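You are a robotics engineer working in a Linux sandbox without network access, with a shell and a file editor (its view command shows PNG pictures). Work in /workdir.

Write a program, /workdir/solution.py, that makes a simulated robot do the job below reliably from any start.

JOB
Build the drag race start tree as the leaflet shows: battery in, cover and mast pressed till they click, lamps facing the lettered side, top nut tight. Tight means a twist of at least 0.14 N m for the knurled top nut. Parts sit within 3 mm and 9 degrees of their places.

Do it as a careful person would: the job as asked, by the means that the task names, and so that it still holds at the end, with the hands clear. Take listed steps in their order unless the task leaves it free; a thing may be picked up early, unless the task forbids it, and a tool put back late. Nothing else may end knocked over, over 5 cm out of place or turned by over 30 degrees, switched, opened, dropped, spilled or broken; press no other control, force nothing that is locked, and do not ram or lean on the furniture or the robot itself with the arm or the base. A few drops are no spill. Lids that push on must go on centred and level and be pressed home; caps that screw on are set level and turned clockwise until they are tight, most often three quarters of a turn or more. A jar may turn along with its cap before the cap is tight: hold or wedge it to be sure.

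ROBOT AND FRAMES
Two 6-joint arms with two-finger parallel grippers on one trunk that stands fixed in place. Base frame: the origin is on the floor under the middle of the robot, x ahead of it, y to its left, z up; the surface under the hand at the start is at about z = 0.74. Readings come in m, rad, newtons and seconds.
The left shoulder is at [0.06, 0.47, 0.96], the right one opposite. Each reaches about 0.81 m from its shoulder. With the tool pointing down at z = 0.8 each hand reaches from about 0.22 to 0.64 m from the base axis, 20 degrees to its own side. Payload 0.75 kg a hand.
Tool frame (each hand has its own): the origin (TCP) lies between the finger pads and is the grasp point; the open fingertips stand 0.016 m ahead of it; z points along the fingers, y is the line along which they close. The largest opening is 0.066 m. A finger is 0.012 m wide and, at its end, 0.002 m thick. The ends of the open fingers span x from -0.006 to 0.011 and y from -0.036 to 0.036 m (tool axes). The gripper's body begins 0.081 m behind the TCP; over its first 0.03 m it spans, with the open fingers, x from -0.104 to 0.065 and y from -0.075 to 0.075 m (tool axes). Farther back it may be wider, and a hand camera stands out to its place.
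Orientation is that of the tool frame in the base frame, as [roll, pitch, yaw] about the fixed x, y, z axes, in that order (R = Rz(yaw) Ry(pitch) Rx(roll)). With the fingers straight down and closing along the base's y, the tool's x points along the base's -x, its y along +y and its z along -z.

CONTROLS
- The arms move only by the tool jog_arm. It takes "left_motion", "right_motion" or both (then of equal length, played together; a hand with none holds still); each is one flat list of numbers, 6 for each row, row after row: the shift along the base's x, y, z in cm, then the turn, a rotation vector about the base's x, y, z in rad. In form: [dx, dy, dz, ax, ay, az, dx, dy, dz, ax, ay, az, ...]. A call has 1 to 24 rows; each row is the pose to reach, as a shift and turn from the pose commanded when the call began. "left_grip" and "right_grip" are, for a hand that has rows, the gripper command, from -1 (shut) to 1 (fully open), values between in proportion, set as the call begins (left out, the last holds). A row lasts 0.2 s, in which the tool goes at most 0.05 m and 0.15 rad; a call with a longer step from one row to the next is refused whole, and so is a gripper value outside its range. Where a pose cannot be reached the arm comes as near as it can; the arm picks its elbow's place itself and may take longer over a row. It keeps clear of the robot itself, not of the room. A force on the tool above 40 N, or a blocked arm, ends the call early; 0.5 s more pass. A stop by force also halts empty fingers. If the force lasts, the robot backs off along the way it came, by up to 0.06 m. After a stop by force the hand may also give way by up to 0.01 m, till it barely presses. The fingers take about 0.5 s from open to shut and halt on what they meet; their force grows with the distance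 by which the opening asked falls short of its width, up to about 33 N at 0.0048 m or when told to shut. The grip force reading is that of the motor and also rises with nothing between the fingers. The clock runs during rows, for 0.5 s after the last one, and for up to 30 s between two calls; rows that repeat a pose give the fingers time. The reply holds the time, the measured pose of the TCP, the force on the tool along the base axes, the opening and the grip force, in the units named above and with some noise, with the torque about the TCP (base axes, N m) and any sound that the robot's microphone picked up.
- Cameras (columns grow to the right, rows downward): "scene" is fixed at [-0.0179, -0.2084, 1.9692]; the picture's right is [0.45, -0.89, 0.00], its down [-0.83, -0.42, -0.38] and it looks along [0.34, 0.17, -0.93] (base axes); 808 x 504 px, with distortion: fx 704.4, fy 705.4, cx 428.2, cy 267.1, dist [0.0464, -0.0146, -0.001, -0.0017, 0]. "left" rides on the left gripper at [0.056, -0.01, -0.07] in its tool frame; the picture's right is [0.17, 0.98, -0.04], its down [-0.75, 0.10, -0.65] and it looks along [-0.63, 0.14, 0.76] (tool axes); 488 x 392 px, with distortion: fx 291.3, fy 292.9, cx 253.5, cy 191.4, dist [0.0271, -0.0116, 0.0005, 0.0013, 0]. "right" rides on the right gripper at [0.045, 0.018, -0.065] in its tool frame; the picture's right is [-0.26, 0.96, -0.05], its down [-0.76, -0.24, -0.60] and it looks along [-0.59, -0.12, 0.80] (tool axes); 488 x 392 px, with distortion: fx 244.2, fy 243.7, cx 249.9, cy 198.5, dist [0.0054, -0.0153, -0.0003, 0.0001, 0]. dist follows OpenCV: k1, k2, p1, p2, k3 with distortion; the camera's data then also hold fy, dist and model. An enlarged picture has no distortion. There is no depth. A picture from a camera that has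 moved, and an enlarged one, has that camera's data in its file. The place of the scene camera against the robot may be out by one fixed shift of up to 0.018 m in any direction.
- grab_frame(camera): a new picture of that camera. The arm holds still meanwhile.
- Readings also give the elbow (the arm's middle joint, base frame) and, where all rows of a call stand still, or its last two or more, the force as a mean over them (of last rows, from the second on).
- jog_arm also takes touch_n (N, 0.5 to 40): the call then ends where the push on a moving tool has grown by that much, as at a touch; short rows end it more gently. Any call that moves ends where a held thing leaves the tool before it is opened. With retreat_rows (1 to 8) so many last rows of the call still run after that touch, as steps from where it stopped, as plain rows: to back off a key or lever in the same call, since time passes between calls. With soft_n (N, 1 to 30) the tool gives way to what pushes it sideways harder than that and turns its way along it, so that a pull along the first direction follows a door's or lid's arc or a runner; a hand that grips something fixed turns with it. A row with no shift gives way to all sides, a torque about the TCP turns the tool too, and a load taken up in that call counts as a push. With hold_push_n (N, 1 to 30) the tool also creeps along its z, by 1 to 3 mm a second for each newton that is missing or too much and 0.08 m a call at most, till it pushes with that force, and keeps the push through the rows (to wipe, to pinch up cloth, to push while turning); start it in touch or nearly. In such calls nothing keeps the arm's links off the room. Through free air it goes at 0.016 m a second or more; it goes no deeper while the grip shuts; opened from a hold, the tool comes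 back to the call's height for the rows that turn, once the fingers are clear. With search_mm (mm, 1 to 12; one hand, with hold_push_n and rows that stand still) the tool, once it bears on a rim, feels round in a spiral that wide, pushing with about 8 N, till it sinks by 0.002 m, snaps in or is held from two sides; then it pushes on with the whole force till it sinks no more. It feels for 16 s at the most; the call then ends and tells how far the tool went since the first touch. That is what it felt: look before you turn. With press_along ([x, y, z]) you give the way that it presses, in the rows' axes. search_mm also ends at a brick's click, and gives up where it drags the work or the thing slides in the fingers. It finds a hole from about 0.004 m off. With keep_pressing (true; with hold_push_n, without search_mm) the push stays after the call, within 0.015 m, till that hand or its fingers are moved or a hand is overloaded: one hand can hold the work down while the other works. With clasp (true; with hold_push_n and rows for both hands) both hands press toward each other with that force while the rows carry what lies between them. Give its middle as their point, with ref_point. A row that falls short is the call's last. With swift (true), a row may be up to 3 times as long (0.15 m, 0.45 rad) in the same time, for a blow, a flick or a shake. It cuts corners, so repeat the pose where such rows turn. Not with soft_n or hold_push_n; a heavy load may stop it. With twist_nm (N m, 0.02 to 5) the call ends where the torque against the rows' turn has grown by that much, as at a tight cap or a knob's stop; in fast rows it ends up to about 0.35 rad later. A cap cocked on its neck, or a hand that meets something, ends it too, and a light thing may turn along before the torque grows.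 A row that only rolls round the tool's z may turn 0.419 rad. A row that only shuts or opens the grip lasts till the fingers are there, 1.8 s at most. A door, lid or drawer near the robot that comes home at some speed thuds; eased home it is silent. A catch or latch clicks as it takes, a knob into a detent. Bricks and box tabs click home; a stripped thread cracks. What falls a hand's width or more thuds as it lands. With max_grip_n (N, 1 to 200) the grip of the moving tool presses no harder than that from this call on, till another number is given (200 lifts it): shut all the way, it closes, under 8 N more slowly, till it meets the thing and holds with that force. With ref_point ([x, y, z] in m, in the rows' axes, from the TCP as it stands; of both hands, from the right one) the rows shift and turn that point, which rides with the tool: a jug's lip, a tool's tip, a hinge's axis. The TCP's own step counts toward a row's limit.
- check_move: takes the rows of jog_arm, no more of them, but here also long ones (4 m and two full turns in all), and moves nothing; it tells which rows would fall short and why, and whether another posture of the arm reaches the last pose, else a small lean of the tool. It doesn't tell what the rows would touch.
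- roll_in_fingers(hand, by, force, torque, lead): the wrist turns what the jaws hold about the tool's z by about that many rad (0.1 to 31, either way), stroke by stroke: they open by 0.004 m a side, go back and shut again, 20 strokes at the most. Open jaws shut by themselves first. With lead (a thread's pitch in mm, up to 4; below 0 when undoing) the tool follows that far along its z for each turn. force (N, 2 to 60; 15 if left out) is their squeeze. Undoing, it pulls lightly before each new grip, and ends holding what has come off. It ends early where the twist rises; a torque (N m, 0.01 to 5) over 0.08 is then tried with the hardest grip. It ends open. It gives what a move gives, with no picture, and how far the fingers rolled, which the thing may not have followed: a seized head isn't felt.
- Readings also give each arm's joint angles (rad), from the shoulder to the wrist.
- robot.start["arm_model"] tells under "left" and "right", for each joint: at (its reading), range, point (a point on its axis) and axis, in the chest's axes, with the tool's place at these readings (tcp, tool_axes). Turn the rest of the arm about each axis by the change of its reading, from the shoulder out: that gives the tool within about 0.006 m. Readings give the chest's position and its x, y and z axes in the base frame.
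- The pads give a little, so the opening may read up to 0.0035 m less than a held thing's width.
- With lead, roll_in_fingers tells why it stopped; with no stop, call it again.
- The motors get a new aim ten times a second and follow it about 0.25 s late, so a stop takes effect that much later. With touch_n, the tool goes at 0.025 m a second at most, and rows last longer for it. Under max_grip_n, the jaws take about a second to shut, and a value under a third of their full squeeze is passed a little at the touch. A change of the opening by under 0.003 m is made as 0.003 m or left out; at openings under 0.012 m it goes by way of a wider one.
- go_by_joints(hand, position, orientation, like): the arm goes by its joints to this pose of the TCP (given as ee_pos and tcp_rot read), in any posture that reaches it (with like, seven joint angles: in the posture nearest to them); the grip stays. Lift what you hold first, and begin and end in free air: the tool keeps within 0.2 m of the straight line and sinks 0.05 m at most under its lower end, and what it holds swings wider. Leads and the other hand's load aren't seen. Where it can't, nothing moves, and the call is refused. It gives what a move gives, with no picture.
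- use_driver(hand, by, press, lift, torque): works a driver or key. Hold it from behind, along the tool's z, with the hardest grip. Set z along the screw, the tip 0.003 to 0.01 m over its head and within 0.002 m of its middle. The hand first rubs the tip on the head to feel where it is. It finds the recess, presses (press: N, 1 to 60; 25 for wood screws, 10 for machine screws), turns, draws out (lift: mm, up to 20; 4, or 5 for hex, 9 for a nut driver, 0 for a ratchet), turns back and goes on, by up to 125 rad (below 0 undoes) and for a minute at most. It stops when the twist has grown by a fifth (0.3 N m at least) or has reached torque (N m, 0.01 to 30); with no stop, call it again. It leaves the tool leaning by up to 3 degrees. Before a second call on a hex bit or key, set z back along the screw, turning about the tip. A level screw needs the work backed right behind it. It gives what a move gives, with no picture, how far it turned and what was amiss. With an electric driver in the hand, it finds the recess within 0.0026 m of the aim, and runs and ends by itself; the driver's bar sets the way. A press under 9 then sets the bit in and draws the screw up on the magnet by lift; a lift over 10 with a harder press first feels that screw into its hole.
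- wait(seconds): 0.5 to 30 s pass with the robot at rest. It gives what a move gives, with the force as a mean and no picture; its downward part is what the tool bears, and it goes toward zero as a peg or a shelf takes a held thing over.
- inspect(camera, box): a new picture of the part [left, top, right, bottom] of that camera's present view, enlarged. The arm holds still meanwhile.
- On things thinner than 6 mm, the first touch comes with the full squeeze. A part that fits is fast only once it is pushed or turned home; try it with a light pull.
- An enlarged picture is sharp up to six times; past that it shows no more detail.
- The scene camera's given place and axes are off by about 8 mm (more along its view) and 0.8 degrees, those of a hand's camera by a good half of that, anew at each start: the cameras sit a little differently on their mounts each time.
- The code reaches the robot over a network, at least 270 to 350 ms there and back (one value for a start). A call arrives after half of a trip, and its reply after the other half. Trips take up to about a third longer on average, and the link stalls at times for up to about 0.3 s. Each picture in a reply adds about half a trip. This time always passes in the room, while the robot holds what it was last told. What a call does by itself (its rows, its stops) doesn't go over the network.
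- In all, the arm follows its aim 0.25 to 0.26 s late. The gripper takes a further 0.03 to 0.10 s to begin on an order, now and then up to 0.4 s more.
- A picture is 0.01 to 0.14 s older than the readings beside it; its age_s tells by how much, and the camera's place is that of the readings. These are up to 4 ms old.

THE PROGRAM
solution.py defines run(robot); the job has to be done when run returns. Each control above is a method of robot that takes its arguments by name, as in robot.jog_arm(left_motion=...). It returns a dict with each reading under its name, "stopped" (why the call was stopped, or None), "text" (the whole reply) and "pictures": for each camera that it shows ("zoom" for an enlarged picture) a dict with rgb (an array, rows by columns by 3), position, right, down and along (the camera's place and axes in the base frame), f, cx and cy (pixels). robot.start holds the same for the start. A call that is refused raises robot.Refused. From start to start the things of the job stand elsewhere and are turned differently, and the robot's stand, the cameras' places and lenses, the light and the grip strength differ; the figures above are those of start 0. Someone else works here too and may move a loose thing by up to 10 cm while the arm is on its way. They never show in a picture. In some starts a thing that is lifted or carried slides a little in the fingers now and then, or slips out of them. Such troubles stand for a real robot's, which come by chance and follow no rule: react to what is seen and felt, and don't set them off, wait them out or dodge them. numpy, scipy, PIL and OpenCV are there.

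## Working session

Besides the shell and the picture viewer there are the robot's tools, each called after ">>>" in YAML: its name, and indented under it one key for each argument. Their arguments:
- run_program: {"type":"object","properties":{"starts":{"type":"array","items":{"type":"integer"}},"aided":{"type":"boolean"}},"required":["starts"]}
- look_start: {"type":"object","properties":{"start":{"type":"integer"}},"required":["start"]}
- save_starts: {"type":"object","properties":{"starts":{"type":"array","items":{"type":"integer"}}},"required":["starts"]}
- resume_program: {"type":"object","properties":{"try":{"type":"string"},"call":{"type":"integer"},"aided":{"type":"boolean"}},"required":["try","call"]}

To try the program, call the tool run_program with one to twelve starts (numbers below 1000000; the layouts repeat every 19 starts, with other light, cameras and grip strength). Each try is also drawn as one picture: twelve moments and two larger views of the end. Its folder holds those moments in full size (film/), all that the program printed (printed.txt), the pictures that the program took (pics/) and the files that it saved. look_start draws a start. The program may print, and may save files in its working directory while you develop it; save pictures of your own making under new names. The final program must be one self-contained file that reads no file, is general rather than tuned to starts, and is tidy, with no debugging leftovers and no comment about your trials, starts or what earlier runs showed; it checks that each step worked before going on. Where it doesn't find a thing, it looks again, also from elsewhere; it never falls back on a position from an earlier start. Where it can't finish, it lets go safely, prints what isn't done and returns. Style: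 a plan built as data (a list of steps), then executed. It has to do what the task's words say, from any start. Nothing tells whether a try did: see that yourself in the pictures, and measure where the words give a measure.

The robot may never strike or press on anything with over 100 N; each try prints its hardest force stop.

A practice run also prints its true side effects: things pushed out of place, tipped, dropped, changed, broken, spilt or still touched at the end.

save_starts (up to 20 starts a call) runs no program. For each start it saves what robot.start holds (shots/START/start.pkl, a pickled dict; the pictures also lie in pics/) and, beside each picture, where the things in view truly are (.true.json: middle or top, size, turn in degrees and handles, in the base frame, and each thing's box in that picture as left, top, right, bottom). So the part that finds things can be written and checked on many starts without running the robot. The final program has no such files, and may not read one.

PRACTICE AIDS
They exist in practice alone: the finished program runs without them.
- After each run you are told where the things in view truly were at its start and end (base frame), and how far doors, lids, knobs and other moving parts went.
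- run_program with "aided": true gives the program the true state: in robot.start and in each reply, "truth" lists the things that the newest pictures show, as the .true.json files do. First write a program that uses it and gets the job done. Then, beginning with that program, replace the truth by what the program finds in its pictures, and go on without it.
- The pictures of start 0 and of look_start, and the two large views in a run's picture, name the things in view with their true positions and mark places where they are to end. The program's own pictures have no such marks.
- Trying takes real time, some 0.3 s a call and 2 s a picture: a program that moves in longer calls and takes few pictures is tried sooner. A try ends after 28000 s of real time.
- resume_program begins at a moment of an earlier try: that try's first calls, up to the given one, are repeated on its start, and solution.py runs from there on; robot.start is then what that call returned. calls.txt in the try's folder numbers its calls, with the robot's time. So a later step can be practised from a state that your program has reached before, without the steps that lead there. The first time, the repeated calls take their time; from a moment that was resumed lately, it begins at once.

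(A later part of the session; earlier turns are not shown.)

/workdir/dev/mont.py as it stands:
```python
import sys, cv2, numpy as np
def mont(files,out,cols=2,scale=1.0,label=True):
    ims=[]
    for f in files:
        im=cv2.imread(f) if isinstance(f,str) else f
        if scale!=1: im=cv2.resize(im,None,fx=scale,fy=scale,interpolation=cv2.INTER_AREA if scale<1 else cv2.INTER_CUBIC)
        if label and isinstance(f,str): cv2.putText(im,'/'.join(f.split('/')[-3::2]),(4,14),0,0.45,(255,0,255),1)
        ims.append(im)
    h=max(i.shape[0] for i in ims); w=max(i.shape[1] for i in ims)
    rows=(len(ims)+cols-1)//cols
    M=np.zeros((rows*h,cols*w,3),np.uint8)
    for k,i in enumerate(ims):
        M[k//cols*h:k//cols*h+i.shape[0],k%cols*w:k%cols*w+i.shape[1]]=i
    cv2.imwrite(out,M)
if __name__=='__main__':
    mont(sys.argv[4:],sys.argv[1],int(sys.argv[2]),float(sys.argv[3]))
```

```bash
cd /workdir && cat dev/tr dev/tq; for s in 200 201 202 203; do echo "--- $s"; grep -E "PRINT|=====|TWIST|heard|DRAG|dragged|SEAT" runs/026_start$s/trace.txt | cut -c1-220; done
```

```text
#!/bin/bash
# tr [run dir] : compact trace
d=${1:-$(ls -dt /workdir/runs/* | head -1)}; [ -d "$d" ] || d=/workdir/runs/$d; sed 's/  */ /g; s/\[ /[/g; s/ \]/]/g' $d/trace.txt
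#!/bin/bash
# tq run from to : part of a trace
/workdir/dev/tr $1 | awk -F'[][]' -v a=$2 -v b=$3 '$2>=a && $2<=b' | grep -v -e 'stops so far' -e 'press 0' -e '!jog_arm: stopped' | sed 's/; the commanded pose.*//; s/(the readings are.*//' | cut -c1-150
--- 200
[0] ===== find the parts t=0
[41] ===== bring the base within reach t=106
[83] DRAG [-75.24 -74.95   0.  ]
[94]   dragged [-76.2 -76.6  -0.7  -0.4   0.3  -0.3] [12.  13.8 -6.6]
[98] ===== lay the battery in its bay t=230
[169]   SEAT battery 0.73/347 [-0.8 -1.8  3.1  1.3 -0.2  0. ]
[169] PRINT lay the battery in its bay: the battery does not sit in its place
[199]   SEAT battery 0.75/345 [-0.5 -0.6  1.6  1.4 -0.1 -0.5]
[199] ===== press the cover on till it clicks t=488
[227]   SEAT cover 0.98/642 [ 0.1  0.   1.5 -0.1  0.2 -0.3]
[234]    !jog_arm: None | heard: snap
[237] ===== press the mast in till it clicks t=576
[269]   SEAT mast 0.80/492 [ 0.3 -0.  -0.3  0.2 -0.2 -0.1]
[279]    !jog_arm: None | heard: snap
[282] ===== slide on lamp pod 1 (red) t=685
[336]   SEAT red pod 0.90/423 [ 0.1  0.2 -0.3 -0.1 -0.3  1.4]
[336] ===== slide on lamp pod 2 (green) t=834
[367]   SEAT green pod 0.93/417 [ 0.2 -0.3  0.3 -0.1  0.   0.9]
[367] ===== slide on lamp pod 3 (amber) t=909
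[424]   SEAT amber pod 0.88/433 [-0.3  0.5 -0.3  0.3 -0.2  0.2]
[424] ===== slide on lamp pod 4 (amber) t=1074
[483]   SEAT amber pod 0.87/394 [-0.  -0.  -0.2  0.9  0.  -0.5]
[483] ===== slide on lamp pod 5 (amber) t=1244
[511]   SEAT amber pod 0.87/553 [-0.4 -0.3 -0.1 -0.   0.2 -0.1]
[511] ===== slide on lamp pod 6 (white) t=1317
[537]   SEAT white pod 0.94/572 [-0.  -0.5 -0.7 -0.3 -0.5 -0.1]
[537] ===== screw the top nut tight t=1382
[562]   TWIST 0.00 5.0 idle 0.17 
[598]   TWIST 0.01 5.0 idle 0.16 
[630]   TWIST 0.01 5.0 idle 0.16 
[660]   TWIST 0.01 5.0 idle 0.16 
[690]   TWIST 0.00 5.0 idle 0.16 
[721]   TWIST 0.01 5.0 idle 0.16 
[754]   TWIST 0.00 5.0 idle 0.16 
[784]   TWIST 0.00 5.0 idle 0.16 
[800]   TWIST 0.28 5.0 idle 0.16 [0.23 0.19 0.35 0.44 0.51]
[805]   SEAT nut 0.90/132 [ 0.2 -0.3  1.2 -0.3 -0.  -0.1]
[805] ===== take the hands clear t=1938
[808] PRINT END real 2407 s cpu 151 s pics 116
--- 201
[0] ===== find the parts t=0
[40] ===== bring the base within reach t=106
[88] DRAG [-134.85  -74.85    0.  ]
[97] PRINT bring the base within reach: the right arm was stopped: stopped in row 1 (right hand): the held thing left the tool; the commanded pose is now the measured one
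[122] PRINT bring the base within reach: the base lies otherwise than it seemed
[185] DRAG [-150.14  -59.91    0.  ]
[200]   dragged [-161.   -65.1   -0.1    0.    -0.1   -1. ] [13.5 -9.3 -2.2]
[204] ===== lay the battery in its bay t=528
[254]   SEAT battery 0.81/331 [ 0.5 -0.5  0.2 -1.1 -0.4 -0.5]
[254] ===== press the cover on till it clicks t=654
[282]   SEAT cover 0.92/642 [-0.   0.   1.2  0.  -0.1 -0.1]
[290]    !jog_arm: None | heard: snap
[293] ===== press the mast in till it clicks t=742
[357] PRINT press the mast in till it clicks: the mast did not go in
[381] PRINT press the mast in till it clicks: the fingers do not hold the mast
[392] PRINT press the mast in till it clicks: the fingers do not hold the mast
[402] PRINT press the mast in till it clicks: the fingers do not hold the mast
[416] PRINT press the mast in till it clicks: the fingers do not hold the mast
[427] PRINT press the mast in till it clicks: the fingers do not hold the mast
[437] PRINT press the mast in till it clicks: the fingers do not hold the mast
[448] PRINT press the mast in till it clicks: the fingers do not hold the mast
[448] PRINT Not done: press the mast in till it clicks; slide on lamp pod 1 (red); slide on lamp pod 2 (green); slide on lamp pod 3 (amber); slide on lamp pod 4 (amber); slide on lamp pod 5 (amber); slide on lamp pod 6 (
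[448] ===== let go t=1120
[451] ===== take the hands clear t=1128
[454] PRINT END real 1092 s cpu 75 s pics 69
--- 202
[0] ===== find the parts t=0
[42] ===== bring the base within reach t=109
[42] ===== lay the battery in its bay t=109
[71]   SEAT battery 0.78/377 [ 0.7  3.3  3.   6.5 -0.7  0.3]
[71] PRINT lay the battery in its bay: the battery does not sit in its place
[113]   SEAT battery 0.77/377 [-0.1 -0.3  1.6 -1.4  0.1 -0.4]
[113] ===== press the cover on till it clicks t=277
[149]   SEAT cover 1.00/642 [ 0.1  0.1  1.8 -0.1  0.1  0.1]
[155]    !jog_arm: None | heard: snap
[158] ===== press the mast in till it clicks t=384
[189]    !jog_arm: None | heard: snap
[195]   SEAT mast 0.79/488 [ 0.1 -0.  -1.2  0.1  0.  -0. ]
[195] ===== slide on lamp pod 1 (red) t=467
[227]   SEAT red pod 0.91/407 [ 0.3 -0.1 -0.8 -0.3 -0.2  0.9]
[227] ===== slide on lamp pod 2 (green) t=551
[255]   SEAT green pod 0.91/402 [ 0.2 -0.  -0.3 -0.  -0.3  2.7]
[255] ===== slide on lamp pod 3 (amber) t=621
[285]   SEAT amber pod 0.93/517 [ 0.1 -0.2  1.5 -0.6 -0.7 -1.6]
[285] ===== slide on lamp pod 4 (amber) t=694
[314]   SEAT amber pod 0.91/502 [-0.2  0.3  0.8 -0.4  0.2 -0. ]
[314] ===== slide on lamp pod 5 (amber) t=764
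[351]   SEAT amber pod 0.92/597 [-0.3  0.2  0.9 -0.1  0.3  0.6]
[351] ===== slide on lamp pod 6 (white) t=857
[407]   SEAT white pod 0.92/589 [-0.5  0.4  0.1 -0.3 -0.4  0.1]
[407] ===== screw the top nut tight t=1014
[462]   TWIST 0.05 5.0 idle 0.16 
[494]   TWIST 0.04 5.0 idle 0.18 
[525]   TWIST 0.03 5.0 idle 0.17 
[559]   TWIST 0.02 5.0 idle 0.17 
[592]   TWIST 0.04 5.0 idle 0.17 
[633]   TWIST 0.03 5.0 idle 0.17 
[663]   TWIST 0.03 5.0 idle 0.17 
[685]   TWIST 0.23 5.0 idle 0.17 [0.15 0.19 0.18 0.16 0.14 0.13 0.21 0.26 0.22 0.4  0.44]
[690]   SEAT nut 0.86/132 [-0.3 -0.3  0.9  0.3  0.4 -0. ]
[690] ===== take the hands clear t=1629
[692] PRINT END real 2186 s cpu 144 s pics 98
--- 203
[0] ===== find the parts t=0
[39] ===== bring the base within reach t=114
[48] DRAG [-45.17 -60.08   0.  ]
[54]   dragged [-46.2 -62.9  -4.2  -0.3   0.3  -0.2] [11.6 12.3 -3.4]
[58] ===== lay the battery in its bay t=158
[82]   SEAT battery 0.90/343 [-0.1  0.6  0.5 -0.  -0.5 -0.1]
[82] ===== press the cover on till it clicks t=215
[178]   SEAT cover 0.97/718 [ 0.6  0.2  1.1  0.5 -0.1 -0.2]
[184]    !jog_arm: None | heard: snap
[187] ===== press the mast in till it clicks t=476
[223]   SEAT mast 0.85/488 [-0.5 -0.4 -0.3 -0.3  0.4 -0.2]
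[233]    !jog_arm: None | heard: snap
[236] ===== slide on lamp pod 1 (red) t=588
[273]   SEAT red pod 0.91/485 [-0.1  0.   0.2  0.2  0.7  0.2]
[273] ===== slide on lamp pod 2 (green) t=677
[330]   SEAT green pod 0.90/472 [ 0.2  0.3 -0.1  0.  -0.2 -0.4]
[330] ===== slide on lamp pod 3 (amber) t=840
[355]   SEAT amber pod 0.89/434 [ 0.5 -0.2  0.5  0.7 -1.3  0.3]
[355] ===== slide on lamp pod 4 (amber) t=906
[386]   SEAT amber pod 0.90/514 [-0.   0.3 -0.  -0.1  0.1  0.7]
[386] ===== slide on lamp pod 5 (amber) t=983
[411]   SEAT amber pod 0.90/521 [-0.  -0.1  0.2  0.1  1.4 -0.2]
[411] ===== slide on lamp pod 6 (white) t=1050
[441]   SEAT white pod 0.93/605 [-0.1  0.4 -0.2  0.   0.7  0.5]
[441] ===== screw the top nut tight t=1127
[497]   TWIST 0.00 5.0 idle 0.15 
[532]   TWIST 0.03 5.0 idle 0.15 
[562]   TWIST 0.02 5.0 idle 0.14 
[597]   TWIST 0.02 5.0 idle 0.14 
[628]   TWIST 0.04 5.0 idle 0.14 
[669]   TWIST 0.03 5.0 idle 0.14 
[704]   TWIST 0.04 5.0 idle 0.14 
[733]   TWIST 0.20 5.0 idle 0.14 [0.11 0.14 0.17 0.14 0.17 0.12 0.17 0.18 0.24 0.31 0.35 0.34]
[738]   SEAT nut 0.96/134 [-0.1 -0.3  0.9 -0.6  0.6  0. ]
[738] ===== take the hands clear t=1790
[740] PRINT END real 2397 s cpu 144 s pics 99
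```

```bash
cd /workdir && dev/tq 026_start201 40 204 | grep -v learn; echo ......; dev/tq 026_start201 293 405 | grep -v learn
```

```text
[40] SEARCH
[40] ===== bring the base within reach t=106
[40] SEARCH
[40] PICK cover right w39 tilt15 cost7.8
[43] refit cover True 0.80/310 [0.1 -0.1 -0. 0. -0. 0.1]
[46] home_in 2 calls [0.2 -0.3 -0.6 0.1 -0.1 0.2]
[48] gripped w 40.0 31.3
[49] SETDOWN cover [-59.8 -59.3 0. 0. 0. -17.1]
[51] held cover 0.92/296 0.92/296 [-1.2 -0.4 1.1 0.6 -0.2 0.2]
[54] home_in 2 calls [-0.1 -0.1 -0.5 -0. 0.1 0.3]
[59] refit cover True 0.84/312 [-0.3 0.1 -0. -0. 0. 0.1]
[59] SEARCH
[59] PICK amber pod right w22 tilt0 cost3.6
[62] refit amber pod True 0.87/305 [0.1 -0.1 -0. 0. -0. -0.1]
[65] home_in 2 calls [-0.2 -0.5 -1.8 -0. 0.3 -0.3]
[67] gripped w 21.8 30.3
[68] SETDOWN amber pod [-22.8 55.1 0. -0. -0. 111.7]
[71] held amber pod 0.92/259 0.92/259 [0.7 -0.1 -0.5 -0.2 -0.5 -0.3]
[73] home_in 1 calls [-0.6 -1. -1.7 -0.3 0.2 0.3]
[78] refit amber pod True 0.94/309 [0.1 -1. -0. -0. 0. -0.5]
[78] SEARCH
[78] PICK base right w28 tilt32L cost10.5
[81] refit base True 0.86/263 [-0.1 -0.1 -0. 0. 0. 0.]
[85] home_in 3 calls [-0.2 0.4 -0.3 -0.1 0.2 -0.1]
[88] gripped w 31.4 31.4
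[88] DRAG [-134.85 -74.85 0.]
[97] PRINT bring the base within reach: the right arm was stopped: stopped in row 1 (right hand): the held thing left the tool
[100] SEARCH
[100] PICK cover right w39 tilt0 cost3.4
[103] refit cover True 0.94/321 [-0.1 0.1 -0. 0. -0. -0.2]
[106] home_in 2 calls [0.6 -0.4 1. -0.3 0.3 -0.1]
[108] gripped w 40.0 30.9
[109] SETDOWN cover [0.4 -0.2 0. 0. 0. -29.9]
[111] held cover 0.90/296 0.90/296 [-0.7 -0.1 -0.1 0. -0.6 -0.2]
[113] home_in 1 calls [-0.6 -0.4 0. 0.2 0. 0.2]
[118] refit cover True 0.90/321 [-1.6 -0.4 -0. 0. -0. -0.]
[118] SEARCH
[118] PICK base right w28 tilt32L cost10.5
[122] refit base True 0.14/247 0.84/330 [-8.3 26.6 -0. 0. 0. 17.3]
[122] PRINT bring the base within reach: the base lies otherwise than it seemed
[125] SEARCH
[125] PICK amber pod left w22 tilt0 cost6.9
[132] refit amber pod True 0.94/317 [0.1 0.1 -0. -0. 0. -0.]
[137] home_in 4 calls [0.1 -0.6 0.7 -0.1 -0. -0.]
[139] gripped w 22.2 30.4
[140] SETDOWN amber pod [-32.1 0.8 0. 0. -0. 178.7]
[143] held amber pod 0.94/261 0.94/261 [-0.2 0.2 0.1 0. -0.1 -0.]
[145] home_in 1 calls [0.4 -0. -0.1 0.3 0.1 0.2]
[150] refit amber pod True 0.95/338 [2.8 -0.4 -0. 0. -0. 0.3]
[150] SEARCH
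[150] PICK amber pod right w22 tilt0 cost3.5
[157] refit amber pod True 0.93/322 [-0. -0. -0. -0. 0. -0.]
[159] home_in 1 calls [0.3 -0.1 -0.3 -0.2 0.1 0.3]
[161] gripped w 21.8 31.2
[162] SETDOWN amber pod [109.9 -188.9 0. 0. -0. 30.6]
[164] held amber pod 0.95/255 0.95/255 [-0.2 -0.4 -0. 1. -0.1 0.1]
[167] home_in 2 calls [-0.8 0.3 -0.9 -0.1 0.1 -0.1]
[172] refit amber pod True 0.97/299 [-1. 0.5 -0. -0. 0. -0.1]
[172] SEARCH
[172] PICK base left w28 tilt15 cost5.5
[179] refit base True 0.86/237 [0.1 -0.1 -0. 0. -0. 0.1]
[183] home_in 3 calls [-0. -0.6 0.3 0.1 0.1 -0.]
[185] gripped w 29.2 30.7
[185] DRAG [-150.14 -59.91 0.]
[200] dragged [-161. -65.1 -0.1 0. -0.1 -1.] [13.5 -9.3 -2.2]
[204] refit base True 0.84/182 [-12.2 -3.9 -0. 0. -0. -0.8]
[204] ===== lay the battery in its bay t=528
[204] SEARCH
[204] PICK battery left w26 tilt15 cost7.4
......
[293] ===== press the mast in till it clicks t=742
[293] SEARCH
[293] PICK mast right w12 tilt0 cost1.2
[295] refit mast True 0.78/242 [0.1 0. -0. -0. 0. -0.6]
[298] home_in 2 calls [-0.4 -0. 0.7 0. 0.1 0.1]
[300] gripped w 11.5 30.9
[304] held mast 0.91/348 0.89/349 [-3.4 -1.1 1.1 0.2 -1.2 4.5]
[304] refit base True 0.89/747 [-0.2 -0.1 -0. -0. 0. -0.1]
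[304] mouth 0.90/218 [0. -0. -0.]
[308] home_in 3 calls [-0.3 0.3 0. -0. -0.1 0.1]
[309] lower [0.9 1.7 19.8 0.3 -0.4 0.1] F [4.3 5. 11.3] w 11.5
[310] WIGGLE [-1.3 -0. 19.8 -0.1 0. -0.1] F [-4.3 -5.1 6.4] w 11.5
[311] WIGGLE [-3.5 -0.7 18.9 -0.2 0.4 -0.4] F [-3.4 -4.4 5.4] w 11.5
[316] held mast 0.86/347 0.87/347 [-1.3 0.9 0.2 -0.7 -0.8 1.4]
[316] refit base True 0.89/737 [-0. 0. -0. -0. 0. -0.]
[316] mouth 0.94/218 [0. -0. -0.]
[323] home_in 6 calls [0.2 -0.1 -0.2 0. -0. 0.2]
[324] lower [0.9 2.1 19.6 0.4 -0.2 0.2] F [3.5 3.5 9.9] w 11.5
[325] WIGGLE [0.7 0.5 19.1 0.1 -0.1 0.1] F [-0.9 -1.3 7.4] w 11.5
[326] WIGGLE [-0.5 -0.3 18.5 0. 0.1 0.1] F [-4.4 -5.1 4.5] w 11.5
[331] held mast 0.87/350 0.86/346 [-0. -0.2 -0.1 0.1 -0. -0.2]
[331] refit base True 0.88/732 [0. -0. -0. -0. 0. 0.]
[331] mouth 0.90/218 [0. -0. -0.]
[338] home_in 6 calls [0. -0.2 -0.2 -0.1 -0. 0.2]
[339] lower [0.6 1. 16. 0.1 -0.2 0.] F [2.1 3.5 7.] w 11.5
[340] lower [1.9 2.5 14.9 0.5 -0.5 -0.1] F [3.2 2.6 12.9] w 11.5
[341] WIGGLE [0.8 0.7 15.8 0.5 -0. -0.6] F [-3.7 -5. 7.9] w 11.5
[342] WIGGLE [-4.1 0.3 13.7 0.2 0.7 -0.8] F [-0.1 1. 8.9] w 11.5
[347] held mast 0.86/340 0.89/331 [-6.4 -0.6 -1.4 0.4 -4. -0.1]
[347] refit base True 0.90/730 [-0. -0. -0. -0. 0. 0.]
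[347] mouth 0.94/218 [0. -0. -0.1]
[351] home_in 3 calls [-0.4 -0.1 -0.7 -0.3 0.1 -0.2]
[352] lower [0.5 -0. 16.4 -0.2 -0.1 -0.2] F [2. 1.2 4.4] w 11.5
[353] lower [1.8 2.2 14.7 0.3 -0.4 -0.4] F [4.6 4.7 13.1] w 11.5
[354] WIGGLE [2.3 0.8 14.1 0.2 -0.3 -0.8] F [2.8 4.1 9.5] w 11.5
[355] WIGGLE [2.5 -1.2 11.9 0.1 -0.1 -1.4] F [-4.2 -4.6 3.] w 11.5
[357] PRINT press the mast in till it clicks: the mast did not go in
[359] SETDOWN mast [0. 0. 0. 0. 0. 0.]
[361] held mast 0.73/236 0.78/234 [-1.5 0.3 0.4 0.1 -1.6 0.]
[367] home_in 5 calls [-0.2 0.4 0.6 -0. 0.1 -0.]
[372] refit mast True 0.50/186 0.67/212 [24.3 11.9 -0. 0. -0. 2.5]
[372] SEARCH
[372] PICK mast right w12 tilt15 cost2.9
[375] refit mast True 0.64/275 0.64/275 [-2. 0.7 -0. 0. -0. -1.2]
[379] home_in 3 calls [-0.3 0.6 -0.4 0.1 -0.1 0.1]
[381] PRINT press the mast in till it clicks: the fingers do not hold the mast
[384] SEARCH
[384] PICK mast right w12 tilt15 cost2.8
[386] refit mast True 0.56/275 0.56/275 0.70/275 [-1.4 1.2 -0.6 0.9 -0.1 -0.6]
[390] home_in 3 calls [-0.1 0.1 0.1 -0.1 0.3 -0.1]
[392] PRINT press the mast in till it clicks: the fingers do not hold the mast
[395] SEARCH
[395] PICK mast right w12 tilt15 cost2.8
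[397] refit mast True 0.71/275 [0.2 -0.2 -0. 0. -0. 0.1]
[400] home_in 2 calls [0.8 0.4 1.4 -0. 0. 0.2]
[402] PRINT press the mast in till it clicks: the fingers do not hold the mast
[405] SEARCH
[405] PICK mast right w12 tilt15 cost2.8
```

View /workdir/runs/026_start201/film.png

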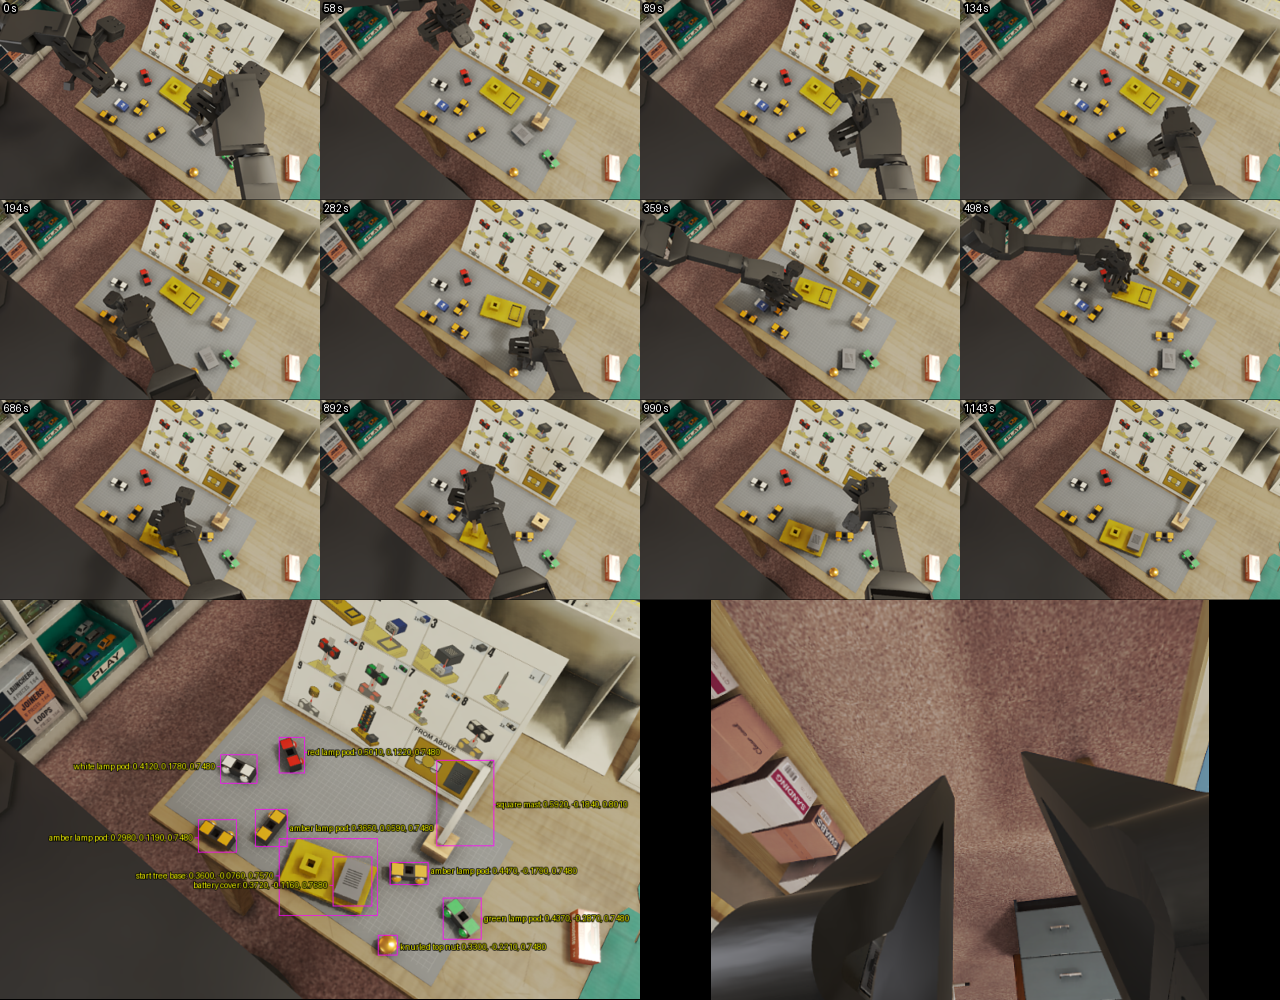

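```bash
cd /workdir && grep -h "held mast" runs/02[4-6]_start*/trace.txt | sed 's/  */ /g' | head -40; ls runs/026_start201/dbg_03[0-7]*; python3 dev/mont.py tmp/m.png 3 1 runs/026_start201/dbg_0304_held.jpg runs/026_start201/dbg_0316_held.jpg runs/026_start201/dbg_0347_held.jpg runs/026_start201/dbg_0304_mouth.jpg runs/026_start201/dbg_0361_held.jpg runs/026_start201/dbg_0372_refit_mast.jpg
```

```text
[170] held mast 0.86/253 [-2. -0.2 1.6 -0. -0.7 -0.1]
[177] held mast 0.84/351 [-0.8 -0.1 1.8 -0. -3.1 -0.2]
[165] held mast 0.80/274 [ 0.7 -0.9 -0.5 0.5 -0.3 0.2]
[251] held mast 0.91/324 0.91/325 [ 2.4 0.6 -0.9 -0.4 1.1 0.1]
[304] held mast 0.91/348 0.89/349 [-3.4 -1.1 1.1 0.2 -1.2 4.5]
[316] held mast 0.86/347 0.87/347 [-1.3 0.9 0.2 -0.7 -0.8 1.4]
[331] held mast 0.87/350 0.86/346 [-0. -0.2 -0.1 0.1 -0. -0.2]
[347] held mast 0.86/340 0.89/331 [-6.4 -0.6 -1.4 0.4 -4. -0.1]
[361] held mast 0.73/236 0.78/234 [-1.5 0.3 0.4 0.1 -1.6 0. ]
[172] held mast 0.85/322 0.87/324 [-1.2 -0.4 -0.8 0.2 -1.3 -0.5]
[200] held mast 0.91/309 0.91/309 [-0.2 -0.3 0.8 0.2 -0.5 0.1]
[211] held mast 0.85/318 0.88/313 [ 2.4 0.4 0.5 -0.2 1.5 0.1]
runs/026_start201/dbg_0304_held.jpg
runs/026_start201/dbg_0304_mouth.jpg
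runs/026_start201/dbg_0304_refit_base.jpg
runs/026_start201/dbg_0316_held.jpg
runs/026_start201/dbg_0316_mouth.jpg
runs/026_start201/dbg_0316_refit_base.jpg
runs/026_start201/dbg_0331_held.jpg
runs/026_start201/dbg_0331_mouth.jpg
runs/026_start201/dbg_0331_refit_base.jpg
runs/026_start201/dbg_0347_held.jpg
runs/026_start201/dbg_0347_mouth.jpg
runs/026_start201/dbg_0347_refit_base.jpg
runs/026_start201/dbg_0361_held.jpg
runs/026_start201/dbg_0372_refit_mast.jpg
runs/026_start201/dbg_0375_refit_mast.jpg
```

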